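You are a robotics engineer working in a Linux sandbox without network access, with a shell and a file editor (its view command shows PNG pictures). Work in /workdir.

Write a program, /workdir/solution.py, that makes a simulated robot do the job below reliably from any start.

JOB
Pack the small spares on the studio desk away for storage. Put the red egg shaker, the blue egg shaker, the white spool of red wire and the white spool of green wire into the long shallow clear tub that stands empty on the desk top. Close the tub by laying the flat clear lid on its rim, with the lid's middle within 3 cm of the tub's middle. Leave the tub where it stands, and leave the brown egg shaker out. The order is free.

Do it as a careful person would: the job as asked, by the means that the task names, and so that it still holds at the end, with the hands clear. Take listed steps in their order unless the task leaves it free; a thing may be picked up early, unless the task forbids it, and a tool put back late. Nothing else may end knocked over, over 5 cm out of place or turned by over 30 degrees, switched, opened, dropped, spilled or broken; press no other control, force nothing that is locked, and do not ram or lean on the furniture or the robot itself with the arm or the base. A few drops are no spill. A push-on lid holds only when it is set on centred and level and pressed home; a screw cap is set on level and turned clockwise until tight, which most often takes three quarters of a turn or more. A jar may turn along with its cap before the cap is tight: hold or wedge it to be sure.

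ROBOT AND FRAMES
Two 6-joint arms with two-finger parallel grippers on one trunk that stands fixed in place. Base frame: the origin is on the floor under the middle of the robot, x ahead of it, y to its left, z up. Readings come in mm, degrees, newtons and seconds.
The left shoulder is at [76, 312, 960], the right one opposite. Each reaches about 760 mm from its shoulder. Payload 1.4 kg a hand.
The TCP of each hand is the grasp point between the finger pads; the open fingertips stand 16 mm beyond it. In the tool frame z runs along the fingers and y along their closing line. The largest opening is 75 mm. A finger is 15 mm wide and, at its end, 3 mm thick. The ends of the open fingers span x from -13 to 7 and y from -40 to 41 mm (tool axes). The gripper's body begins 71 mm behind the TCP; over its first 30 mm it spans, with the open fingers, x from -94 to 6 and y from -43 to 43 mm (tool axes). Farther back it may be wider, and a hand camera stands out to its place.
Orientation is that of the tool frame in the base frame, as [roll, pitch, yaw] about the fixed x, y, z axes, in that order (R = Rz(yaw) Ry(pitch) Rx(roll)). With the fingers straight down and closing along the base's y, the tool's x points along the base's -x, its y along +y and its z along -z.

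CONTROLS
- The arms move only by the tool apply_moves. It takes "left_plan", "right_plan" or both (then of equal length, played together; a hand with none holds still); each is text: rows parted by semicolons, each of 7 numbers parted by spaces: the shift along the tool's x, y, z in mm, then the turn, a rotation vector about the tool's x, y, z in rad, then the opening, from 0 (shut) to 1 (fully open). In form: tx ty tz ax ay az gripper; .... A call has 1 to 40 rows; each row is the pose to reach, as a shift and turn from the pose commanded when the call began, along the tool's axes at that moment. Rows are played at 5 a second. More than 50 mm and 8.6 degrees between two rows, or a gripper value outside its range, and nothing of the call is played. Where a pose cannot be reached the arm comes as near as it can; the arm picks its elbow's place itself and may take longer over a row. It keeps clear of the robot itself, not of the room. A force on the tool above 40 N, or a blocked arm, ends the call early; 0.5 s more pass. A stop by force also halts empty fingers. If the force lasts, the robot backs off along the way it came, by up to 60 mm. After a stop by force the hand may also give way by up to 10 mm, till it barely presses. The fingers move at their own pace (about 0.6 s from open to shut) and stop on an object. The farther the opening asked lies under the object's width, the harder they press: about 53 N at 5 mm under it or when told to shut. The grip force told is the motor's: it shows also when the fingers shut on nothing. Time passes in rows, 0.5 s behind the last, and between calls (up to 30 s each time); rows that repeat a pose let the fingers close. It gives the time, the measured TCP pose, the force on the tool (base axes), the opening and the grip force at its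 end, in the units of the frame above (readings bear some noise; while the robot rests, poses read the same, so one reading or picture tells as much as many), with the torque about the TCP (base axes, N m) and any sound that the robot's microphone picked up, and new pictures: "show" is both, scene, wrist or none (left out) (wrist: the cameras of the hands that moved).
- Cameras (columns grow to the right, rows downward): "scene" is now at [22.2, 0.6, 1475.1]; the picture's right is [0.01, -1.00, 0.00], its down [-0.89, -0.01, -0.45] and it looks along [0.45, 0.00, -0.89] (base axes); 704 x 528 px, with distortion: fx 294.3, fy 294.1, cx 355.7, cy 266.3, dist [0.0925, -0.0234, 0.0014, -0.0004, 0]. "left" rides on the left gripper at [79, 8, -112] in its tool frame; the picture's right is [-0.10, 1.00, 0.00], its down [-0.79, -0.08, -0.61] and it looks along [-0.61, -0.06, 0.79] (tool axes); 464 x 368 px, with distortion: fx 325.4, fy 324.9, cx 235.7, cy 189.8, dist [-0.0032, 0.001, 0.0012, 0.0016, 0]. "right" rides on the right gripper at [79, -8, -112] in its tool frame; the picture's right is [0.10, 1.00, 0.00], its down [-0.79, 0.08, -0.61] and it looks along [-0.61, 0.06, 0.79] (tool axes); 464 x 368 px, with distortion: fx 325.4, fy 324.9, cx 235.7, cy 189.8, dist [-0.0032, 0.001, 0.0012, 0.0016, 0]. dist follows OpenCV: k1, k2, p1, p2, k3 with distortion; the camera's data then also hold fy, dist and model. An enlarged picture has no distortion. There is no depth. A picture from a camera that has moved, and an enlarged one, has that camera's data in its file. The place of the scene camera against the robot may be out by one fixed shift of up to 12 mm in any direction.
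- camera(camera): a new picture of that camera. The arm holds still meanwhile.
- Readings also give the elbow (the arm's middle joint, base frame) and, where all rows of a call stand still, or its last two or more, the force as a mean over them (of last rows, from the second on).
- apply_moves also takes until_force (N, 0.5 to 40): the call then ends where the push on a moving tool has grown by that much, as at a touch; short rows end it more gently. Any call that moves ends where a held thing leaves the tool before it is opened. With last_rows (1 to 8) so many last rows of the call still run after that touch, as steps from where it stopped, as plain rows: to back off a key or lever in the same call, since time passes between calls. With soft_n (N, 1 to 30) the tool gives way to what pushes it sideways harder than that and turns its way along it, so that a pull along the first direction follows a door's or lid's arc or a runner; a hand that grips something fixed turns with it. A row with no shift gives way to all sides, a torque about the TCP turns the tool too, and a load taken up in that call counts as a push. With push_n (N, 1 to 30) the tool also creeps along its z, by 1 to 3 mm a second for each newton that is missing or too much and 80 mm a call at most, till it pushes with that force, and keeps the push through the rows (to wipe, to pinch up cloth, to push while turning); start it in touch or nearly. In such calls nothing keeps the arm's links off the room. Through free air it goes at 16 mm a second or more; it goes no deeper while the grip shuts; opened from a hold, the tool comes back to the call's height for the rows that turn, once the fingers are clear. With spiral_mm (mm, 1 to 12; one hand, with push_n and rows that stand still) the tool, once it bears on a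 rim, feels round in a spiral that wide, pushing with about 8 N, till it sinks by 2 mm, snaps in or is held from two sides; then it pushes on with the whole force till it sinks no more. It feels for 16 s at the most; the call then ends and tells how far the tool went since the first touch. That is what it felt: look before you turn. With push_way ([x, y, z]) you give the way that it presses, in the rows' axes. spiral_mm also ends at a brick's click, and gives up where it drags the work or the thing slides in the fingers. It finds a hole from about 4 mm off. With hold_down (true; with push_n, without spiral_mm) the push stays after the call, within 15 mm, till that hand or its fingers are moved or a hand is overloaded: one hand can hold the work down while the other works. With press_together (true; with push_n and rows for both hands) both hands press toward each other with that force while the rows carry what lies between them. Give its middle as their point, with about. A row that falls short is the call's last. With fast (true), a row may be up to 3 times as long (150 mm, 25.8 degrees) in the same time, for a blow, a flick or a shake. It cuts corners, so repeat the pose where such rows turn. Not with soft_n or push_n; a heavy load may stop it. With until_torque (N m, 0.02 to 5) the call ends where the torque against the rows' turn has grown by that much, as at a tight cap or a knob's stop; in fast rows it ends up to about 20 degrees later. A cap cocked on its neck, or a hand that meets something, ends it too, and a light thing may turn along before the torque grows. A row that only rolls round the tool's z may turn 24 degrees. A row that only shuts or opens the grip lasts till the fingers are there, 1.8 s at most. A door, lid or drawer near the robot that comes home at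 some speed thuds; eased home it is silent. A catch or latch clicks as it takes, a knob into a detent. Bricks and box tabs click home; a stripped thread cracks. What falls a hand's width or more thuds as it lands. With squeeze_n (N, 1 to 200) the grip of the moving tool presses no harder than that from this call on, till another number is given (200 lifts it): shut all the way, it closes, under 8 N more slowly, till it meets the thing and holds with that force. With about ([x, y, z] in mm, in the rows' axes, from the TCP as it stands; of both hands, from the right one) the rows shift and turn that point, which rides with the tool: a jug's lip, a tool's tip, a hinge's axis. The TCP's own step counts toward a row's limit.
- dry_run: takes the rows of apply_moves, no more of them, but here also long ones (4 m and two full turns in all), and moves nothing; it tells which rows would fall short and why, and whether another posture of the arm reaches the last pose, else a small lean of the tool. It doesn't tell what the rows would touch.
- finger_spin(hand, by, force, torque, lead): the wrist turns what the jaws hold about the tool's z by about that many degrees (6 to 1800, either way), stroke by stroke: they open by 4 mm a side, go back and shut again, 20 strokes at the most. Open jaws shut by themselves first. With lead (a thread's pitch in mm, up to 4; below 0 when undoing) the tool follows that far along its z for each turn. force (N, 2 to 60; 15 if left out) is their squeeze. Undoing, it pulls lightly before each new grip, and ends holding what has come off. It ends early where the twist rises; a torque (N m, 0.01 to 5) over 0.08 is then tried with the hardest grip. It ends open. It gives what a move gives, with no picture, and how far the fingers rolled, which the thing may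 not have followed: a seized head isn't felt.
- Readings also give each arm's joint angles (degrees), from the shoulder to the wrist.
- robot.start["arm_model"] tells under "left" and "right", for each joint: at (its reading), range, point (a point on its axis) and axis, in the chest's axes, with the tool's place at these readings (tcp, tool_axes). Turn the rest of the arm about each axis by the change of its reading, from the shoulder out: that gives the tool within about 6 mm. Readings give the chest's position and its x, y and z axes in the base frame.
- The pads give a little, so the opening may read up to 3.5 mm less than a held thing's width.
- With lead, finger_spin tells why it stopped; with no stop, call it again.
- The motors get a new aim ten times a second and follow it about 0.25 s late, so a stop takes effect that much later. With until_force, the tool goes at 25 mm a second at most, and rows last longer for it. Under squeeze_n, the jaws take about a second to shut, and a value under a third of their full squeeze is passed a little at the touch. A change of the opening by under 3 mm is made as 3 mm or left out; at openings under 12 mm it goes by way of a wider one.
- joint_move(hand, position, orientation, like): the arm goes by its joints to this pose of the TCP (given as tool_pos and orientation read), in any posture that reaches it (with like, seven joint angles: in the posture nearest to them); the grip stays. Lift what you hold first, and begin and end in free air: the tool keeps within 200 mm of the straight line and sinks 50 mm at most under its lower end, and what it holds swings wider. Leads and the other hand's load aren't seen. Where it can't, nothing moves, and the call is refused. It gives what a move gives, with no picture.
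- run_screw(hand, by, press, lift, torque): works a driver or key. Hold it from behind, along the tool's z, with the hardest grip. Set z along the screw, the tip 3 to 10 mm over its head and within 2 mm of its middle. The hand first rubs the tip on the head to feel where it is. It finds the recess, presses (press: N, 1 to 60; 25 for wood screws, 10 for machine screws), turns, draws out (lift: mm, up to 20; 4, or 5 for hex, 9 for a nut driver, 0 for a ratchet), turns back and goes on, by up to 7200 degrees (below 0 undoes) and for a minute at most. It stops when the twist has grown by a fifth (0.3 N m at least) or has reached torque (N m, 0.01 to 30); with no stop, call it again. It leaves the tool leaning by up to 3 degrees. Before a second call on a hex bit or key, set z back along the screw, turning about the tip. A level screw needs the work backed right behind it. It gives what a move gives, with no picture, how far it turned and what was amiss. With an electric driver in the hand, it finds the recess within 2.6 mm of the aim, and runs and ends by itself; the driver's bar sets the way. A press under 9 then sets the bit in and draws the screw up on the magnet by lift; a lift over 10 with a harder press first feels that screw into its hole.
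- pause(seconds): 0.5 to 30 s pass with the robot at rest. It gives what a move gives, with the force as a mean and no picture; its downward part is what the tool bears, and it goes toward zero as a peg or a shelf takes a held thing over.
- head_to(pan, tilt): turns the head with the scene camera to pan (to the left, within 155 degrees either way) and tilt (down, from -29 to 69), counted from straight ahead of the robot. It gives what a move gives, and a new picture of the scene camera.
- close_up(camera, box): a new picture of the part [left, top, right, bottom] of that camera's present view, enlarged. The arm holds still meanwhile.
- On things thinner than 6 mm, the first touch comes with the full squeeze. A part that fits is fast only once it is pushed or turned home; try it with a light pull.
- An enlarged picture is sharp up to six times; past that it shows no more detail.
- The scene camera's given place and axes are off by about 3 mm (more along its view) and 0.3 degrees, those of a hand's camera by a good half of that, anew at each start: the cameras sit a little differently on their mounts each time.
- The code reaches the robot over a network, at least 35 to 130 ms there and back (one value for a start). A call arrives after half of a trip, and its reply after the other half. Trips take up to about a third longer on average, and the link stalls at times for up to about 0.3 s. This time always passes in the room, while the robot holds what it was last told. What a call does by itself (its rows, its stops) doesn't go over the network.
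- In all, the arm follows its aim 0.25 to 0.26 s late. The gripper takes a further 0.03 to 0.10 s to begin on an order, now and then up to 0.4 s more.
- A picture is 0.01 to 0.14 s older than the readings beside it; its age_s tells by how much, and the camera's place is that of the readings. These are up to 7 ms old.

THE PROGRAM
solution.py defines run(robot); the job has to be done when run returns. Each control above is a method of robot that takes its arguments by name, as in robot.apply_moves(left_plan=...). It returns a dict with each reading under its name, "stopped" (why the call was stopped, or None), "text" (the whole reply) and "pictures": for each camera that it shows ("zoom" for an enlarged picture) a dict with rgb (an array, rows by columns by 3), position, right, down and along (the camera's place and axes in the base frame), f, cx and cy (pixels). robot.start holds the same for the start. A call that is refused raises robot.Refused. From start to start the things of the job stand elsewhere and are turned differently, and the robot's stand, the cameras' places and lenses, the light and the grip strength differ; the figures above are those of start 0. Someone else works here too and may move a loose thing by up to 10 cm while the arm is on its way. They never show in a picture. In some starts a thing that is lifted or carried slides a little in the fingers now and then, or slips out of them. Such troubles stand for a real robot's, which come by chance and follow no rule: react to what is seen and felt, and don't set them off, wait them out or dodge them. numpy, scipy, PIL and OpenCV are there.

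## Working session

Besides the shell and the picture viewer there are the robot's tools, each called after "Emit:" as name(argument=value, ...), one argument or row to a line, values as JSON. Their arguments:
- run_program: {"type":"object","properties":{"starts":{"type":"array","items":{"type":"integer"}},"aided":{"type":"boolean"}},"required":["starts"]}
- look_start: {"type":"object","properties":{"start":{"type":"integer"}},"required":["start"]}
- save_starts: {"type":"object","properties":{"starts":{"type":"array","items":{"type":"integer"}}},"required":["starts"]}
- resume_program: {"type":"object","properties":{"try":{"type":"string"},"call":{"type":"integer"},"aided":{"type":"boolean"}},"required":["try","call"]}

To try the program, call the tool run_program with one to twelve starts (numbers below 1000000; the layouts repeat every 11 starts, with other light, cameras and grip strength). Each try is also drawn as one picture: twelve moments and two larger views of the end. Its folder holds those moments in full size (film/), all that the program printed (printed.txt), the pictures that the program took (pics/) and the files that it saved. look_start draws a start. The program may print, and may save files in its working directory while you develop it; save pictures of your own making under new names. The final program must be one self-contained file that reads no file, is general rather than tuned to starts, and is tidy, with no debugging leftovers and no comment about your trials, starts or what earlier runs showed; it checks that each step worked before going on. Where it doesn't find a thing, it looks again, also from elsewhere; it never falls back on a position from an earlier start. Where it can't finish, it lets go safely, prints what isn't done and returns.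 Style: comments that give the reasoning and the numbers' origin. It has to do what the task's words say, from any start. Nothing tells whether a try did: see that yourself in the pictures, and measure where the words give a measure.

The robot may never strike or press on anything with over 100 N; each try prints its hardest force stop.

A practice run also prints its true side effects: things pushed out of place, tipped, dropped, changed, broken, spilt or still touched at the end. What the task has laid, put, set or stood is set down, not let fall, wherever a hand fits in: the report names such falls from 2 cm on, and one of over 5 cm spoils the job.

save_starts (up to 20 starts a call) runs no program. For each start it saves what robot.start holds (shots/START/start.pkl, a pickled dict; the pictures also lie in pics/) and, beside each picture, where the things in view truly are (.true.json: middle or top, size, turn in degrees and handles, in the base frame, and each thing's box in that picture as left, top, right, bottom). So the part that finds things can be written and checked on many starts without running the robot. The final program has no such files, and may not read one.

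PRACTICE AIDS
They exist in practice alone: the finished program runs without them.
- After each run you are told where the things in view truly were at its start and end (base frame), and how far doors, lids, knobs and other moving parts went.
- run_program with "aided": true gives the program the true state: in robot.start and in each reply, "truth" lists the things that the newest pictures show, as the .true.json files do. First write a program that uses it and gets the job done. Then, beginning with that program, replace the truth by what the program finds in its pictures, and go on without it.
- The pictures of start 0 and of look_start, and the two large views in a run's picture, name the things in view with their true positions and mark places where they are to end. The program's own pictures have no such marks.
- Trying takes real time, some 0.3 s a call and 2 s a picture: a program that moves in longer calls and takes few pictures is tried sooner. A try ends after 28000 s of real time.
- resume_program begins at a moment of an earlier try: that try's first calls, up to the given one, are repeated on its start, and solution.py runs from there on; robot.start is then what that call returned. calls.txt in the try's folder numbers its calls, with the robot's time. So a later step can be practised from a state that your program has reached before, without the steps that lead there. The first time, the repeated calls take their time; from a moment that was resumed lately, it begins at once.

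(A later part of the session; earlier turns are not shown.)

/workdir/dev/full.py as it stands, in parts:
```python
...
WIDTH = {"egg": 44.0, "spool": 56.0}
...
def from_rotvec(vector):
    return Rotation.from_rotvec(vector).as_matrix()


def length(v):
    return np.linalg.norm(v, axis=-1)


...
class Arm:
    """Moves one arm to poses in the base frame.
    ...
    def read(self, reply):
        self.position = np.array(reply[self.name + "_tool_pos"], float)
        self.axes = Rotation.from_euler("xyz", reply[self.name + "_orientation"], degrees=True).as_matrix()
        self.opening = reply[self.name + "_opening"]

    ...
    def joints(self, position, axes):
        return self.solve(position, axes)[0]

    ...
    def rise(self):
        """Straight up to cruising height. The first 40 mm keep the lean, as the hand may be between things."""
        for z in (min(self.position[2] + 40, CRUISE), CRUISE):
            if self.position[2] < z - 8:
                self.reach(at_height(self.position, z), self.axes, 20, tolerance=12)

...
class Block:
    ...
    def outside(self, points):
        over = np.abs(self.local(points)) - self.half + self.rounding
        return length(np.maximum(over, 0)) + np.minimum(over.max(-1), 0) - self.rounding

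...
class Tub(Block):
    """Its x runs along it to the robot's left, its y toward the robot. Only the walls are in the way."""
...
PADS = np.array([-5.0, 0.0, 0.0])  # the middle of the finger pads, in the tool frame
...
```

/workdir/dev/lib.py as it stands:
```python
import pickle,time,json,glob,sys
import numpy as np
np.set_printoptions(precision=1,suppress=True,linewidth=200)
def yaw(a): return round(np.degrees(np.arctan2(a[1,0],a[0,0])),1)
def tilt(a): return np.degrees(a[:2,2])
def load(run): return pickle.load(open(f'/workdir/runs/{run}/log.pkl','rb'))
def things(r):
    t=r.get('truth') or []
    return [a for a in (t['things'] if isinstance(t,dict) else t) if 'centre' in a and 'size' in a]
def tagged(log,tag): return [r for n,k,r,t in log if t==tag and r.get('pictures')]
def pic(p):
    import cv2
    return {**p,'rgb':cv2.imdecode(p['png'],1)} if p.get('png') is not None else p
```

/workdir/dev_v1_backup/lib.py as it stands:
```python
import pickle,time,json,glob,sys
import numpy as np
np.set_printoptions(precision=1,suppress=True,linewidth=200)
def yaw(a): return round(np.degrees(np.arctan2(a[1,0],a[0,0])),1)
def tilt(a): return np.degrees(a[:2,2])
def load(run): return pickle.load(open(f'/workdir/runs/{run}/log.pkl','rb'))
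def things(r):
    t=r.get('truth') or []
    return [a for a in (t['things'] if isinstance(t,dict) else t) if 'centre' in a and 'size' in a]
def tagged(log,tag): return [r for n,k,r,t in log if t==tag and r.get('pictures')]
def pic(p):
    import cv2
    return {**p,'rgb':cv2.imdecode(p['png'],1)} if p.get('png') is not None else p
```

```bash
cd /workdir/dev; cat > t24.py <<'EOF'
from lib import *
log=load(sys.argv[1]);lo,hi=int(sys.argv[2]),int(sys.argv[3]);arm='left'
for i,(n,k,r,tag) in enumerate(log):
    if n=='apply_moves': arm='left' if 'left_plan' in k else 'right'
    if lo<=i<=hi and r.get('truth'):
        print(i,tag.split('/')[-5:],np.array(r[arm+'_tool_pos']),r[arm+'_orientation'],' '.join(f"{t['name'].split()[-1][:3]}{np.array(t['centre']).astype(int)}y{t['yaw']:.0f}t{t['tilt']}" for t in things(r) if t['name'] in('clear tub','egg shaker','wire spool') and t['centre'][2]<1100 and t['centre'][0]<800))
EOF
python3 t24.py 023_start75 66 84; cat mont.py; python3 - <<'EOF'
from lib import *
log=load('023_start75')
for i in range(40,50):
    if log[i][0]=='note' and log[i][1]['what']=='plan_packing': p=log[i][1]['v'][0][0];print(p['place'],p['pick'])
EOF
```

```text
66 ['rise', 'reach', 'move', 'follow', 'play'] [568.4 353.  970. ] [179.4, 20.5, -174.3] spo[568 352 954]y-161t6 sha[663 308 848]y40t0 sha[602  74 852]y47t0 spo[ 616 -262  835]y128t0 tub[590  76 857]y7t0
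67 ['hover', 'reach', 'move', 'follow', 'play'] [535.9 144.9 969.5] [-177.7, 18.7, -167.0] spo[536 153 954]y-154t4 sha[663 308 848]y40t0 sha[602  74 852]y47t0 spo[ 616 -262  835]y128t0 tub[590  76 857]y7t0
from lib import *
import cv2
# mont.py out RUN:idx ...
ims=[]
for a in sys.argv[2:]:
    run,ids=a.split(':');log=load(run)
    for i in ids.split(','):
        p=next(iter(log[int(i)][2]['pictures'].values()));im=pic(p)['rgb'][...,::-1].copy()
        im=cv2.resize(im,(464,368)) if im.shape[1]!=464 else im
        cv2.putText(im,f'{run[-7:]}:{i}',(5,18),0,0.6,(0,255,255),2);ims.append(im)
n=3
while len(ims)%n:ims.append(np.zeros_like(ims[0]))
cv2.imwrite(sys.argv[1],np.vstack([np.hstack(ims[i:i+n]) for i in range(0,len(ims),n)]))
{'score': np.float64(-3.33052488541625), 'middle': array([544., 147., 838.]), 'axes': array([[-0.9, -0.2,  0.3],
       [-0.2,  1. ,  0.1],
       [-0.3,  0. , -1. ]]), 'lean': np.float64(15.0), 'swing': np.float64(30.0), 'room': np.float64(10.56659388652195)} {'score': np.float64(12.29402483039176), 'axes': array([[-1. , -0.1,  0.3],
       [-0.1,  1. ,  0. ],
       [-0.3,  0. , -1. ]]), 'lean': np.float64(15.0), 'opening': 75.0, 'room': np.float64(40.3311276178776)}Traceback (most recent call last):
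  File "/workdir/dev/t24.py", line 6, in <module>
    print(i,tag.split('/')[-5:],np.array(r[arm+'_tool_pos']),r[arm+'_orientation'],' '.join(f"{t['name'].split()[-1][:3]}{np.array(t['centre']).astype(int)}y{t['yaw']:.0f}t{t['tilt']}" for t in things(r) if t['name'] in('clear tub','egg shaker','wire spool') and t['centre'][2]<1100 and t['centre'][0]<800))
                                         ~^^^^^^^^^^^^^^^^^
KeyError: 'left_tool_pos'
```

```bash
cd /workdir/dev; sed -i "s/np.array(r\[arm+'_tool_pos'\]),r\[arm+'_orientation'\]/r.get(arm+'_tool_pos'),r.get(arm+'_orientation')/; s/tag.split('\/')\[-5:\]/tag[-45:]/" t24.py; python3 t24.py 023_start75 66 84
```

```text
66 ck/carry_into_tub/rise/reach/move/follow/play [568.4, 353.0, 970.0] [179.4, 20.5, -174.3] spo[568 352 954]y-161t6 sha[663 308 848]y40t0 sha[602  74 852]y47t0 spo[ 616 -262  835]y128t0 tub[590  76 857]y7t0
67 k/carry_into_tub/hover/reach/move/follow/play [535.9, 144.9, 969.5] [-177.7, 18.7, -167.0] spo[536 153 954]y-154t4 sha[663 308 848]y40t0 sha[602  74 852]y47t0 spo[ 616 -262  835]y128t0 tub[590  76 857]y7t0
68 spares/pack/carry_into_tub/tub_again/close_up None None spo[536 153 954]y-154t4 sha[663 308 848]y40t0 sha[602  74 852]y47t0 spo[ 616 -262  835]y128t0 tub[590  76 857]y7t0
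69 pack_spares/pack/carry_into_tub/g/sight/look None None spo[536 153 954]y-154t4 sha[663 308 848]y40t0 sha[602  74 852]y47t0 spo[ 616 -262  835]y128t0 tub[590  76 857]y7t0
71 k/carry_into_tub/lower/reach/move/follow/play [529.6, 150.8, 882.3] [178.2, 13.0, -167.9] spo[521 155 878]y-138t58 sha[663 308 848]y40t0 sha[598  75 852]y47t0 spo[ 616 -262  835]y128t0 tub[587  77 857]y8t0
72 k/carry_into_tub/lower/reach/move/follow/play [536.8, 145.9, 884.2] [179.6, 14.2, -167.7] spo[528 151 879]y-140t57 sha[663 308 848]y40t0 sha[598  75 852]y47t0 spo[ 616 -262  835]y128t0 tub[587  77 857]y8t0
73 k/carry_into_tub/lower/reach/move/follow/play [535.7, 146.3, 860.9] [179.7, 14.1, -167.7] spo[527 150 855]y-139t58 sha[663 308 848]y40t0 sha[598  75 852]y47t0 spo[ 616 -262  835]y128t0 tub[587  77 857]y8t0
74 k/carry_into_tub/lower/reach/move/follow/play [537.3, 147.1, 859.9] [179.9, 14.7, -167.5] spo[528 151 855]y-138t60 sha[663 308 848]y40t0 sha[598  75 852]y47t0 spo[ 616 -262  835]y128t0 tub[587  77 857]y8t0
75 k/carry_into_tub/lower/reach/move/follow/play [542.9, 146.9, 857.2] [179.8, 16.3, -167.4] spo[533 151 855]y-127t70 sha[663 308 848]y40t0 sha[598  75 852]y47t0 spo[ 616 -262  835]y128t0 tub[587  77 857]y8t0
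76 es/pack/carry_into_tub/lower/move/follow/play [547.6, 144.7, 848.6] [-179.1, 17.1, -167.5] spo[538 149 852]y-76t90 sha[663 308 848]y40t0 sha[598  75 852]y47t0 spo[ 616 -262  835]y128t0 tub[587  76 857]y8t0
77 pack_spares/pack/let_go/grip/play [547.0, 144.9, 846.4] [-179.2, 16.9, -167.5] spo[537 152 852]y-76t90 sha[663 308 848]y40t0 sha[598  75 852]y47t0 spo[ 616 -262  835]y128t0 tub[587  76 857]y8t0
78 ack_spares/pack/let_go/reach/move/follow/play [552.0, 143.0, 889.9] [-178.6, 18.1, -167.4] spo[537 152 852]y-76t90 sha[663 308 848]y40t0 sha[598  75 852]y47t0 spo[ 616 -262  835]y128t0 tub[587  76 857]y8t0
79 pack_spares/pack/let_go/grip/play [553.4, 142.1, 894.9] [-178.2, 18.4, -167.4] spo[549 151 851]y-77t90 sha[663 308 848]y40t0 sha[598  75 852]y47t0 spo[ 616 -262  835]y128t0 tub[587  76 857]y8t0
80 /withdraw/persist/rise/reach/move/follow/play [557.8, 139.5, 934.1] [-177.1, 20.0, -167.2] spo[549 151 851]y-77t90 sha[663 308 848]y40t0 sha[598  75 852]y47t0 spo[ 616 -262  835]y128t0 tub[587  76 857]y8t0
81 /withdraw/persist/rise/reach/move/follow/play [559.4, 138.8, 970.4] [-174.8, 23.3, -166.5] spo[549 151 851]y-77t90 sha[663 308 848]y40t0 sha[598  75 852]y47t0 spo[ 616 -262  835]y128t0 tub[587  76 857]y8t0
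82 s/pack/withdraw/persist/park/move/follow/play [153.9, 558.0, 1027.4] [-179.9, 25.0, -110.1] spo[549 151 851]y-77t90 sha[663 308 848]y40t0 sha[598  75 852]y47t0 spo[ 616 -262  835]y128t0 tub[587  76 857]y8t0
83 pack_spares/pack/withdraw/persist/park [153.3, 557.3, 1027.5] [-179.9, 25.1, -110.1] spo[549 151 851]y-77t90 sha[663 308 848]y40t0 sha[598  75 852]y47t0 spo[ 616 -262  835]y128t0 tub[587  76 857]y8t0
84 /search/<genexpr>/find_tub/tub_again/close_up None None spo[549 151 851]y-77t90 sha[663 308 848]y40t0 sha[598  75 852]y47t0 spo[ 616 -262  835]y128t0 tub[587  76 857]y8t0
```

```bash
cd /workdir/dev; cat > t25.py <<'EOF'
from lib import *
from full import *
class R: pass
rows=[]
for d in sorted(sum([glob.glob('/workdir/runs/'+a+'*') for a in sys.argv[1:]],[])):
    log=load(d.split('/')[-1]);r=R();r.start=log[0][2];arms={n:Arm(r,n) for n in('left','right')}
    for i,(n,k,q,t) in enumerate(log):
        if n=='note' and k['what']=='plan_packing' and k['v'][0]: plan=k['v'][0][0];st=0;rise=[];hov=[]
        if n!='apply_moves':continue
        a='left' if 'left_plan' in k else 'right';arm=arms[a];arm.read(q)
        if 'carry_into_tub/rise' in t: rise.append((arm.position,arm.joints(arm.position,arm.axes)[2]))
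        if 'carry_into_tub/hover' in t: hov.append((arm.position,arm.joints(arm.position,arm.axes)[2]))
        if 'carry_into_tub/lower' in t and st==0 and arm.position[2]<900:
            st=1;pl=plan['place'];goal=pl['middle']-pl['axes']@PADS
            nm='egg shaker' if 'egg' in plan['thing']['name'] else 'wire spool'
            T=min([x for x in things(q) if x['name']==nm],key=lambda x:length(np.array(x['centre'])-arm.position))
            tub=[x for x in things(q) if x['name']=='clear tub'][0];tub=Tub(tub['centre'],tub['yaw']+90)
            gap=-tub.outside(np.array(T['centre']))-8-WIDTH[nm.split()[-1] if 'sp' in nm else 'egg']/2
            rows.append((d[-3:],i,a[0],nm[0],(arm.position-goal)[:2],(np.array(T['centre'])-pl['middle'])[:2],round(float(gap)),round(pl['room']),len(rise),round(rise[-1][1]),len(hov),round(hov[-1][1]),round(arm.joints(arm.position,arm.axes)[2]),T['tilt']))
E=np.array([r[4] for r in rows]);F=np.array([r[5] for r in rows]);print(len(rows),'read',E.mean(0),E.std(0),'true',F.mean(0),F.std(0))
for s in 'lr':
    m=np.array([r[2]==s for r in rows]);print(s,'read',E[m].mean(0),E[m].std(0),'true-read',(F-E)[m].mean(0),(F-E)[m].std(0))
for r in sorted(rows,key=lambda r:-length(r[4]))[:14]:print(*r)
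print()
for r in sorted(rows,key=lambda r:r[6])[:14]:print(*r)
print('rise calls',np.bincount([r[8] for r in rows]),'hover',np.bincount([r[10] for r in rows]))
EOF
python3 t25.py 016 017 018 023 024
```

```text
183 read [-1.  0.] [2.8 1.4] true [-2.8  0.8] [4.6 5.8]
l read [-1.5 -0. ] [3.1 1.5] true-read [-1.8  5. ] [3.9 3.2]
r read [-0.5  0.1] [2.3 1.2] true-read [-1.7 -3.4] [2.9 4.4]
t94 106 l e [-18.9   5.2] [-21.1  13.5] 25 21 2 51 3 31 51 10
t61 112 l e [-14.2   5.3] [-15.9  12.5] 26 24 2 51 2 34 53 15
t84 50 r e [11.1  5. ] [7.8 0.2] 25 18 2 48 3 28 31 3
t75 71 l w [-9.6  4.9] [-23.   8.] -1 11 4 26 1 30 46 58
t85 70 l w [-9.   2.9] [-10.    9.7] 22 18 3 35 1 31 42 3
t87 105 r w [-5.6 -3.9] [-6.4 -6.9] 50 24 2 35 1 33 44 3
t75 71 r e [-5.9 -2.5] [-6.2 -5.9] 51 22 2 49 3 34 32 2
t95 133 r w [-5.6 -1.2] [-10.6 -14. ] 38 17 2 30 1 33 31 6
t58 172 r w [-5.2 -1.3] [-6.2 -2. ] 42 7 2 32 2 34 32 7
t94 34 l w [-5.1  1.3] [-5.8  7.8] 28 29 2 87 1 28 46 6
t88 83 l w [-3.6  3. ] [-1.6  2.5] 48 34 2 61 1 31 49 1
t89 119 l e [-4.6  0.2] [-5.1  5.8] 29 7 2 60 3 28 31 2
t59 72 l w [-4.4  0.9] [-6.9  0.7] 14 11 2 42 2 31 57 17
t88 120 l e [ 3.9 -2.1] [3.1 3.6] 53 23 2 31 1 28 34 2

t75 71 l w [-9.6  4.9] [-23.   8.] -1 11 4 26 1 30 46 58
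t64 130 l w [ 1.6 -1.4] [-9.1  3. ] 7 10 2 33 1 34 54 21
t53 72 l w [-0.7 -0.9] [-9.8  4.9] 12 11 2 30 1 33 32 2
t45 37 l w [-2.2  0.4] [-5.5  6.1] 13 11 2 44 2 35 34 3
t59 72 l w [-4.4  0.9] [-6.9  0.7] 14 11 2 42 2 31 57 17
t88 48 r e [-2.2  0.7] [-3.3 -1.6] 14 19 2 55 1 31 40 2
t97 71 l w [-2.1 -0.1] [-8.8  7.7] 14 11 2 34 1 30 31 2
t85 108 r w [ 0.3 -0.5] [-2.  -4.3] 15 7 2 32 2 32 29 1
t62 75 r e [-1.3 -0.2] [-4.4 -8.3] 17 18 2 45 3 30 33 2
t51 75 r e [0.9 0. ] [-3.7 -6.4] 18 18 2 46 1 32 33 4
t89 35 l w [-1.5 -0.7] [-1.8  7.1] 18 11 2 45 1 28 35 5
t91 73 r e [-1.6  2.4] [-1.8  1.2] 18 15 2 42 1 33 26 2
t46 113 l e [-0.9 -1.6] [-5.4  2.7] 19 9 2 35 1 46 69 2
t55 93 r e [-1.7 -0.3] [-2.5 -2.2] 20 19 2 56 1 34 34 2
rise calls [  0   0 158  22   2   1] hover [  0 114  48  21]
```

```bash
cd /workdir/dev; cat > t26.py <<'EOF'
from lib import *
from full import *
class R: pass
def trace(run,lo,hi):
    log=load(run);r=R();r.start=log[0][2];arms={n:Arm(r,n) for n in('left','right')}
    for i,(n,k,q,t) in enumerate(log):
        if n=='joint_move':
            arm=arms[k['hand']];arm.read(q);arm.aim=np.array(k['position']),Rotation.from_euler('xyz',k['orientation'],degrees=True).as_matrix(),75
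        if n!='apply_moves':continue
        a='left' if 'left_plan' in k else 'right';arm=arms[a];q0=arm.joints(arm.position,arm.axes);arm.read(q)
        rows=np.array([x.split() for x in k[a+'_plan'].split(';')],float);o,f,_=arm.aim
        arm.aim=o+f@rows[-1,:3],f@from_rotvec(rows[-1,3:6]),rows[-1,6]*75
        if q['stopped']: arm.aim=arm.position,arm.axes,75
        if lo<=i<=hi:
            c=arm.joints(*arm.aim[:2]);m=arm.joints(arm.position,arm.axes)
            print(i,t.split('/')[-5],len(rows),arm.position,'cmd',c,'cmd-meas',np.round(c-m,2),'moved',m-q0)
for a in sys.argv[1:]:
    run,lo,hi=a.split(':');print(a);trace(run,int(lo),int(hi))
EOF
python3 t26.py 024_start94:94:112 017_start61:102:116 023_start75:62:76 023_start84:41:54
```

```text
024_start94:94:112
96 approach 3 [517.  286.9 841.3] cmd [ -1.4  45.2  70.4  63.5 -15.  -89.8] cmd-meas [ 0.3 -1.3  0.6 -0.5  0.1  0.6] moved [ 0.4 -0.5  1.1 -0.9 -0.   0.4]Traceback (most recent call last):
  File "/workdir/dev/t26.py", line 18, in <module>
    run,lo,hi=a.split(':');print(a);trace(run,int(lo),int(hi))
                                    ~~~~~^^^^^^^^^^^^^^^^^^^^^
  File "/workdir/dev/t26.py", line 16, in trace
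    print(i,t.split('/')[-5],len(rows),arm.position,'cmd',c,'cmd-meas',np.round(c-m,2),'moved',m-q0)
            ~~~~~~~~~~~~^^^^
IndexError: list index out of range
```

```bash
cd /workdir/dev; sed -i "s/t.split('\/')\[-5\]/t.split('\/')[-5:][0]/" t26.py; python3 t26.py 024_start94:94:112 017_start61:102:116 023_start75:62:76 023_start84:41:54
```

```text
024_start94:94:112
96 approach 3 [517.  286.9 841.3] cmd [ -1.4  45.2  70.4  63.5 -15.  -89.8] cmd-meas [ 0.3 -1.3  0.6 -0.5  0.1  0.6] moved [ 0.4 -0.5  1.1 -0.9 -0.   0.4]
97 pack_spares 5 [516.8 286.9 842.5] cmd [ -1.4  45.2  70.4  63.5 -15.  -89.8] cmd-meas [ 0.3 -0.8  0.1  0.   0.1  0.1] moved [-0.  -0.5  0.6 -0.5 -0.   0.4]
98 rise 5 [516.4 286.4 882.2] cmd [ -1.6  43.4  63.6  71.7 -15.1 -89.8] cmd-meas [ 0.2 -0.9 -0.6  0.4 -0.   0.2] moved [-0.1 -1.7 -6.1  7.8  0.   0. ]
99 rise 9 [516.  287.2 977.5] cmd [ -1.7  38.7  50.7  84.3 -15.1 -89.7] cmd-meas [ 0.1 -0.7 -0.2  0.1  0.   0.1] moved [  0.1  -4.9 -13.2  12.9  -0.1   0.1]
100 hover 39 [546.  156.4 968.2] cmd [-16.6  52.2  30.6  85.5  13.2  59.9] cmd-meas [-0.2 -0.4  0.3  3.3  0.2  0.2] moved [-14.7  13.2 -20.6  -2.   28.1 149.5]
101 hover 4 [542.3 156.4 975. ] cmd [-16.7  49.7  31.9  87.5  13.3  59.9] cmd-meas [-0.2 -1.9  1.4  4.7  0.1  0.2] moved [-0.1 -0.9  0.1  0.7  0.2 -0. ]
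102 hover 3 [540.7 157.2 977.6] cmd [-16.7  49.3  32.4  87.5  12.9  59.9] cmd-meas [-0.2 -1.8  1.4  4.6 -0.2  0.2] moved [-0.  -0.6  0.5  0.1 -0.1  0.1]
106 lower 16 [512.2 165.4 885.7] cmd [-16.6  52.   51.2  73.8  12.8  59.7] cmd-meas [-0.1  0.7  0.1 -0.2 -0.  -0. ] moved [-0.1  0.3 20.1 -9.  -0.3  0. ]
107 lower 4 [531.5 160.6 882.4] cmd [-16.3  53.1  49.2  70.1  13.3  59.5] cmd-meas [ 0.   0.2  0.4 -0.8  0.2 -0.1] moved [ 0.2  1.6 -2.2 -3.1  0.3 -0.2]
108 lower 7 [531.7 159.3 861.8] cmd [-16.5  51.3  55.7  64.   13.1  59.8] cmd-meas [ 0.1 -0.4 -0.1 -0.2  0.1  0.1] moved [-0.2 -1.2  7.  -6.7 -0.1  0.2]
109 lower 3 [532.4 160.9 854.3] cmd [-16.3  53.8  55.   64.   13.   59.7] cmd-meas [ 0.   1.  -0.5 -0.  -0.1 -0.1] moved [ 0.2  1.1 -0.3 -0.2  0.1 -0. ]
110 carry_into_tub 5 [532.4 160.3 846.4] cmd [-16.5  54.2  57.6  61.5  13.   59.6] cmd-meas [-0.1  0.9  1.3 -1.3 -0.1 -0.1] moved [-0.1  0.5  0.8 -1.2 -0.1  0. ]
111 pack_spares 3 [531.3 160.2 843.5] cmd [-16.5  54.2  57.6  61.5  13.   59.6] cmd-meas [ 0.   0.6  1.1 -1.2 -0.  -0. ] moved [-0.1  0.2  0.2 -0.1 -0.  -0.1]
112 rise 5 [529.8 161.6 884.5] cmd [-16.5  53.   47.6  72.4  12.9  59.6] cmd-meas [-0.1 -0.  -0.6  0.5 -0.1 -0.1] moved [ 0.1 -0.6 -8.3  9.2 -0.   0.1]
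017_start61:102:116
103 approach 2 [517.1 284.5 845.1] cmd [ -1.8  46.1  69.5  64.4 -15.3 -90.3] cmd-meas [ 0.2 -0.3  0.6 -0.6 -0.2  0.5] moved [ 0.5 -0.   0.7 -0.3 -0.3  0.4]
104 pack_spares 5 [516.  285.3 842.3] cmd [ -1.8  46.1  69.5  64.4 -15.3 -90.3] cmd-meas [ 0.2 -0.3 -0.1  0.  -0.1  0.3] moved [ 0.1 -0.   0.7 -0.6 -0.1  0.1]
105 rise 5 [514.7 287.4 877.2] cmd [ -1.8  44.4  62.7  72.6 -15.5 -90.4] cmd-meas [ 0.1 -1.1 -0.7  0.4 -0.   0. ] moved [ 0.1 -1.  -6.2  7.9 -0.3  0.2]
106 rise 9 [514.1 288.9 975.8] cmd [ -1.7  38.9  51.   84.4 -15.9 -90.3] cmd-meas [ 0.1 -0.5 -0.2 -0.1 -0.1  0. ] moved [  0.1  -6.  -12.1  12.2  -0.3   0.1]
107 hover 39 [544.9 155.5 976.7] cmd [-16.7  51.6  30.6  85.4  13.4  59.9] cmd-meas [-0.3 -0.2  0.8  2.8 -0.   0.2] moved [-14.6  12.4 -21.5  -1.8  29.1 150. ]
108 hover 4 [533.  158.8 974.2] cmd [-16.7  49.9  32.5  87.5  12.7  59.9] cmd-meas [-0.2 -0.1 -1.   4.4 -0.3  0.2] moved [-0.2 -1.9  3.7  0.5 -0.4 -0. ]
112 lower 13 [516.6 165.5 880.6] cmd [-16.5  52.2  51.6  71.9  12.7  59.9] cmd-meas [-0.1  1.2 -1.1  0.5 -0.1  0. ] moved [  0.1   1.   19.3 -11.8  -0.2   0.2]
113 lower 4 [531.3 159.8 881. ] cmd [-16.6  53.6  48.5  70.4  13.3  59.4] cmd-meas [-0.1  0.8 -1.   0.   0.3 -0.1] moved [-0.1  1.8 -3.4 -1.   0.2 -0.3]
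114 lower 7 [531.1 159.  854.9] cmd [-16.5  52.6  54.9  64.3  13.3  59.6] cmd-meas [ 0.1 -0.2 -0.6  0.1  0.2  0.1] moved [-0.1 -0.   6.  -6.2  0.1  0. ]
115 carry_into_tub 6 [534.4 158.6 847.8] cmd [-16.3  54.3  56.9  61.9  13.1  59.7] cmd-meas [ 0.2  1.   0.7 -0.5  0.   0.2] moved [ 0.1  0.5  0.8 -1.8  0.  -0.1]
116 pack_spares 3 [533.3 159.  845.5] cmd [-16.3  54.3  56.9  61.9  13.1  59.7] cmd-meas [ 0.2  0.9  0.4 -0.4 -0.1  0.1] moved [ 0.   0.1  0.3 -0.1  0.1  0.1]
023_start75:62:76
62 pack_spares 5 [546.3 351.8 846.9] cmd [ 5.9 48.6 63.5 51.7 -0.3  0.1] cmd-meas [-0.  -0.7 -0.6  0.2 -0.   0.2] moved [-0.   0.1 -0.1  0.2 -0.3  0.1]
63 rise 5 [544.7 351.4 881.9] cmd [ 5.9 47.3 56.2 60.2 -0.5  0.4] cmd-meas [ 0.  -1.5 -0.7  0.2 -0.1  0.2] moved [-0.1 -0.5 -7.1  8.4 -0.1  0.2]
64 rise 24 [553.8 352.9 964.6] cmd [ 5.8 53.4 27.9 83.  -0.7  0.6] cmd-meas [-0.   0.1 -1.8  3.2 -0.1  0. ] moved [ -0.    4.5 -27.2  19.8  -0.2   0.4]
65 rise 4 [562.5 353.9 986.3] cmd [ 5.9 51.6 26.8 85.9 -0.2 -0.1] cmd-meas [-0.1 -0.2 -1.3  7.3  0.  -0.2] moved [ 0.2 -1.5 -1.7 -1.2  0.4 -0.4]
66 rise 5 [568.4 353.  970. ] cmd [ 5.5 53.3 28.3 87.2 -0.8  0. ] cmd-meas [-0.2 -1.5  2.3  8.6 -0.2 -0. ] moved [-0.3  3.1 -2.   0.1 -0.3 -0.1]
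67 hover 12 [535.9 144.9 969.5] cmd [-18.2  50.8  31.6  81.5  -7.8 -29.7] cmd-meas [-0.1 -2.   2.1  1.1 -0.3 -0.1] moved [-23.8  -2.    3.5   1.7  -7.  -29.6]
71 lower 14 [529.6 150.8 882.3] cmd [-17.9  55.1  45.8  70.   -7.8 -29.5] cmd-meas [-0.   0.7 -0.5  1.1  0.2 -0.1] moved [  0.2   1.6  16.7 -11.5  -0.5   0.1]
72 lower 3 [536.8 145.9 884.2] cmd [-17.9  54.3  45.   67.7  -7.  -29.5] cmd-meas [ 0.  -0.6 -0.1 -0.2  0.5 -0.1] moved [-0.1  0.5 -1.2 -0.9  0.6 -0.1]
73 lower 8 [535.7 146.3 860.9] cmd [-17.9  53.9  52.1  61.3  -7.1 -29.5] cmd-meas [ 0.  -0.4  0.7 -0.9  0.2 -0. ] moved [ 0.1 -0.5  6.3 -5.7  0.1  0. ]
74 lower 3 [537.3 147.1 859.9] cmd [-17.9  53.8  53.2  59.3  -7.5 -29.5] cmd-meas [-0.1 -0.1  0.8 -1.7 -0.1 -0. ] moved [ 0.1 -0.5  1.1 -1.3 -0.1 -0. ]
75 lower 2 [542.9 146.9 857.2] cmd [-18.1  55.2  53.3  58.5  -7.6 -29.4] cmd-meas [-0.1  1.3  0.1 -0.4  0.8  0.1] moved [-0.1 -0.   0.8 -2.1 -0.9 -0. ]
76 carry_into_tub 5 [547.6 144.7 848.6] cmd [-18.   55.5  55.5  56.   -7.2 -29.4] cmd-meas [-0.2  1.5  0.5  0.4  0.6 -0.2] moved [ 0.1  0.2  1.7 -3.2  0.6  0.4]
023_start84:41:54
41 pack_spares 5 [ 497.  -252.6  843.7] cmd [ 5.6 41.8 76.6 51.   1.4  9.2] cmd-meas [-0.2 -0.7 -0.1 -0.1 -0.1 -0.1] moved [ 0.  -0.3  0.4 -0.1 -0.1  0. ]
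42 rise 5 [ 495.4 -253.4  882.4] cmd [ 5.5 39.6 70.3 59.3  1.1  9.1] cmd-meas [-0.1 -0.9 -0.8  0.3 -0.  -0.3] moved [-0.2 -2.  -5.6  7.9 -0.3  0. ]
43 rise 15 [ 494.5 -253.8  971.8] cmd [ 5.4 43.  46.5 81.8  0.9  9.1] cmd-meas [-0.1  0.8 -1.1  0.6 -0.1 -0.1] moved [ -0.1   1.8 -23.5  22.2  -0.2  -0.1]
44 hover 18 [ 542.  -115.5  976.2] cmd [ 22.4  52.8  29.4  84.4  -8.6 -58.9] cmd-meas [ 0.1  0.5 -0.2  4.2 -0.1 -0.3] moved [ 16.8  10.  -18.   -0.9  -9.5 -67.9]
45 hover 4 [ 534.9 -122.9  972.1] cmd [ 21.9  51.1  30.4  87.5  -8.  -58.9] cmd-meas [-0.1 -0.4 -1.4  6.4  0.3  0.1] moved [-0.4 -0.8  2.1  0.9  0.2 -0.3]
46 hover 4 [ 547.8 -115.3  978.6] cmd [ 22.3  52.6  27.9  87.5  -8.  -58.3] cmd-meas [ 0.1 -0.3 -0.3  7.7  0.1  0.2] moved [ 0.3  1.4 -3.6 -1.3  0.2  0.5]
50 lower 9 [ 538.6 -119.   893.8] cmd [ 22.   62.3  29.5  86.3  -8.6 -58.6] cmd-meas [-0.1  0.9 -1.1  6.7 -0.  -0.1] moved [-0.1  8.4  2.4 -0.2 -0.4 -0. ]
51 lower 4 [ 536.1 -120.1  884.9] cmd [ 21.9  62.5  31.   86.4  -8.5 -58.8] cmd-meas [-0.1  0.2  0.3  6.4  0.1 -0.2] moved [-0.   1.   0.   0.3 -0.  -0. ]
52 lower 3 [ 536.3 -121.3  885.4] cmd [ 21.9  60.8  31.8  86.3  -8.4 -58.9] cmd-meas [-0.  -1.2  0.6  6.7  0.2 -0.1] moved [-0.1 -0.4  0.6 -0.3  0.  -0.3]
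53 lower 12 [ 512.3 -129.8  857.4] cmd [ 22.1  58.9  41.8  77.   -8.4 -58.4] cmd-meas [-0.1 -0.6 -0.7  0.5 -0.   0.1] moved [ 0.2 -2.4 11.2 -3.1  0.2  0.3]
54 lower 4 [ 529.6 -123.7  863.4] cmd [ 21.8  60.2  40.1  74.1  -8.8 -58.8] cmd-meas [-0.1  0.4 -0.3  0.1 -0.1 -0.1] moved [-0.2  0.2 -2.  -2.5 -0.4 -0.1]
```

```bash
cd /workdir/dev; cat > t27.py <<'EOF'
from lib import *
from full import *
class R: pass
D=[]
for d in sorted(sum([glob.glob('/workdir/runs/'+a+'*') for a in sys.argv[1:]],[])):
    log=load(d.split('/')[-1]);r=R();r.start=log[0][2];arms={n:Arm(r,n) for n in('left','right')};parked=set()
    for i,(n,k,q,t) in enumerate(log):
        if n=='joint_move':
            arm=arms[k['hand']];arm.read(q);parked.add(k['hand']);arm.aim=np.array(k['position']),Rotation.from_euler('xyz',k['orientation'],degrees=True).as_matrix(),75
        if n!='apply_moves':continue
        a='left' if 'left_plan' in k else 'right';arm=arms[a];arm.read(q)
        rows=np.array([x.split() for x in k[a+'_plan'].split(';')],float);o,f,_=arm.aim
        arm.aim=o+f@rows[-1,:3],f@from_rotvec(rows[-1,3:6]),rows[-1,6]*75
        if q['stopped']: arm.aim=arm.position,arm.axes,75;parked.discard(a)
        if a in parked: D.append((d[-3:],i,a,t,arm.joints(*arm.aim[:2]),arm.joints(arm.position,arm.axes)))
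C=np.array([x[4] for x in D]);M=np.array([x[5] for x in D]);E=C-M
print(len(D),'min',C.min(0),'max',C.max(0),'sd',E.std(0))
for lo in range(70,88,2):
    m=(C[:,3]>=lo)&(C[:,3]<lo+2);print(lo,m.sum(),np.round(np.percentile(E[m,3],[50,90,100]),1) if m.any() else '')
m=E[:,3]>2.2
for j in np.flatnonzero(m)[np.argsort(C[m,5]*np.array([1 if D[j][2]=='left' else -1 for j in np.flatnonzero(m)]))][::2]: print(D[j][0],D[j][1],D[j][2][0],D[j][3].split('/')[-5:][0],C[j],M[j,3].round(1))
print('others')
for j in np.flatnonzero((np.abs(E).max(1)>3.2)&~m)[:25]: print(D[j][0],D[j][1],D[j][2][0],D[j][3].split('/')[-5:][0],C[j],E[j])
EOF
python3 t27.py 016 017 018 024
```

```text
4983 min [ -75.2  -13.3   26.   -66.9  -78.3 -101.1] max [ 70.3  83.3 132.7  87.6  54.1 106.7] sd [0.2 0.8 0.8 1.2 0.4 0.3]
70 133 [-0.1  0.7  1.9]
72 145 [0.1 0.7 1.8]
74 122 [0.1 0.7 1.6]
76 123 [-0.   0.7  1.6]
78 89 [0.1 0.7 1.8]
80 69 [0.3 1.8 4.3]
82 120 [0.3 3.1 4.9]
84 152 [0.3 3.9 7.7]
86 49 [6.2 8.1 9.5]
t90 165 r approach [10.4 57.9 33.1 87.5  4.3 97.9] 84.3
t90 179 r rise [ 9.8 50.6 30.9 87.1  4.2 96.7] 83.7
t95 106 r approach [ 9.7 52.2 31.2 87.5 26.2 86.7] 80.0
t95 110 r approach [ 9.2 58.2 31.5 87.5 25.4 86.2] 79.5
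t95 108 r approach [ 9.1 59.3 30.8 87.5 24.9 85.9] 79.5
t95 115 r approach [ 7.8 62.8 29.4 85.8 25.1 84.2] 78.6
t95 114 r approach [ 7.7 64.7 28.7 85.8 24.9 84. ] 78.1
t95 127 r rise [ 6.4 62.1 30.1 82.3 25.1 83.1] 79.1
t64 52 l approach [ 5.4 51.9 30.7 84.2 -0.3 -0.2] 80.1
t72 285 l withdraw [ 70.2 -12.8 105.8  62.6  -0.2  -0.2] 45.9
t75 220 l seek2 [19.9 40.1 39.8 85.8 -0.2 -0.1] 83.4
t75 104 l rise [ 6.4 52.3 29.2 81.8 -0.7 -0.1] 79.2
t64 60 l rise [ 5.4 50.3 30.9 85.4 -0.2  0.1] 80.0
t64 58 l rise [ 5.6 53.3 30.3 84.7 -0.2  0.2] 79.7
t64 53 l approach [ 5.8 50.2 31.1 87.5  0.3  0.5] 80.8
t67 305 l withdraw [43.7  2.3 99.4 40.   9.6 23.8] 26.6
t51 82 r rise [ 21.9  65.   26.7  87.5  -8.7 -58.2] 78.0
t62 83 r rise [ 21.9  52.3  30.8  87.3  -8.8 -58.4] 80.5
t62 71 r hover [ 22.   52.2  29.2  87.5  -7.9 -58.5] 80.6
t62 75 r lower [ 21.8  61.7  31.8  84.7  -8.5 -58.8] 79.9
t62 69 r hover [ 22.2  53.1  28.9  83.2  -8.6 -58.9] 80.1
t95 79 r rise [ 22.7  50.7  28.2  87.6  -8.9 -59.1] 80.2
t67 185 l lower [-16.9  62.4  27.2  81.5  12.9  59.4] 78.1
t61 118 l rise [-16.2  51.7  30.5  85.5  13.4  59.6] 82.6
t61 108 l hover [-16.7  49.9  32.5  87.5  12.7  59.9] 83.1
t94 101 l hover [-16.7  49.7  31.9  87.5  13.3  59.9] 82.9
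t62 127 r let_go [ 25.1  60.1  27.9  80.3 -17.2 -60.5] 78.1
t62 129 r let_go [ 25.   61.3  29.1  83.5 -17.7 -60.5] 79.5
t62 131 r rise [ 24.9  55.6  30.2  83.3 -18.  -60.6] 80.2
t59 148 r approach [  6.1  59.8  29.2  84.6 -23.  -63. ] 79.5
t59 146 r approach [  6.2  60.9  28.4  80.2 -22.3 -63.5] 77.8
t51 98 r approach [ -1.5  59.9  29.4  87.5 -19.5 -72.7] 79.0
t51 99 r approach [ -1.3  58.2  30.3  87.5 -19.7 -73.1] 79.7
t62 93 r approach [ -1.5  52.6  29.9  83.7 -19.7 -73.2] 79.3
t62 96 r approach [ -1.6  58.7  32.8  82.5 -19.6 -73.3] 80.3
t89 30 l rise [ 0.2 44.9 43.1 85.8 14.9 80.7] 83.6
t92 106 r rise [  6.   60.9  33.3  83.9 -25.2 -82.1] 80.1
t92 107 r rise [  5.5  51.6  29.   85.9 -25.8 -82.4] 79.5
t92 96 r approach [  4.3  62.2  32.7  87.2 -24.8 -83.4] 80.4
t95 90 r approach [ -1.2  58.3  33.   86.  -19.9 -83.6] 80.4
t92 97 r approach [  4.5  60.3  32.2  87.1 -24.6 -84. ] 80.0
t95 96 r rise [ -1.2  52.4  30.5  87.5 -20.  -84.1] 81.0
t95 95 r rise [ -1.5  53.6  27.7  87.5 -20.4 -84.2] 78.8
t48 94 r approach [  2.9  55.5  38.1  84.9 -25.4 -85.7] 81.1
t92 92 r approach [  2.1  55.8  35.4  87.5 -25.4 -86. ] 81.1
t92 89 r approach [  2.3  49.6  36.   84.6 -25.8 -86.5] 81.7
t53 215 l move_lid [-52.   82.8  39.3 -19.3  38.6  96. ] -22.2
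t52 181 l close_tub [-54.3  73.3  55.6 -29.2  35.4  96. ] -32.1
t97 178 l persist [-51.9  77.5  39.4 -16.3  38.3  96.4] -18.5
t54 179 l close_tub [-52.7  57.   80.2 -33.   36.9  98.9] -35.2
t94 175 l persist [-51.5  60.2  71.4 -26.6  37.5  99.3] -29.4
t75 314 l approach_lid [-50.5  82.   38.6 -16.8  50.   99.4] -19.1
t56 209 l close_tub [-48.9  63.8  66.7 -24.7  39.9 100.2] -27.3
t45 186 l close_tub [-48.7  63.9  65.5 -24.2  40.5 100.3] -27.0
t72 265 l close_tub [-51.1  56.6  73.3 -20.3  37.1 102.5] -22.6
t72 278 l close_tub [-51.   60.6  73.8 -24.2  37.2 103.3] -27.8
t72 277 l close_tub [-51.   60.6  73.8 -24.2  37.2 103.3] -28.1
t72 274 l close_tub [-51.   60.6  73.8 -24.2  37.2 103.3] -27.6
t67 286 l close_tub [-49.   62.1  62.8 -14.   39.3 103.3] -17.2
t67 295 l close_tub [-49.1  65.9  62.2 -17.8  39.4 104.1] -20.8
t67 297 l close_tub [-49.1  65.9  62.2 -17.8  39.4 104.1] -20.6
t67 296 l close_tub [-49.1  65.9  62.2 -17.8  39.4 104.1] -20.5
t72 283 l rise [-48.2  48.7  83.5 -34.3  40.8 104.5] -46.9
t72 280 l release_lid [-47.8  51.   86.3 -35.   41.1 104.9] -44.7
t67 303 l rise [-46.2  51.9  74.  -26.5  43.2 105.4] -37.2
t67 301 l release_lid [-45.8  56.1  75.8 -28.3  43.7 105.9] -36.7
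others
t58 167 r hover [23.  55.9 29.2 57.8  8.5 14.4] [ 0.3 -2.2  3.2 -2.6  0.8  0.4]
t63 101 r hover [ 36.5  61.4  28.   36.4 -27.4 -24.5] [ 0.1  0.8 -3.3  0.3 -0.8 -0.5]
t72 149 r seek2 [31.6 46.7 28.8 82.5  0.4 -0.3] [ 0.1  2.2 -3.6  1.6  0.1 -0.3]
t94 71 r lower [ 34.2  66.3  29.6  49.3 -20.9 -27.6] [ 0.1  2.2 -3.7  2.   0.1 -0.3]
```

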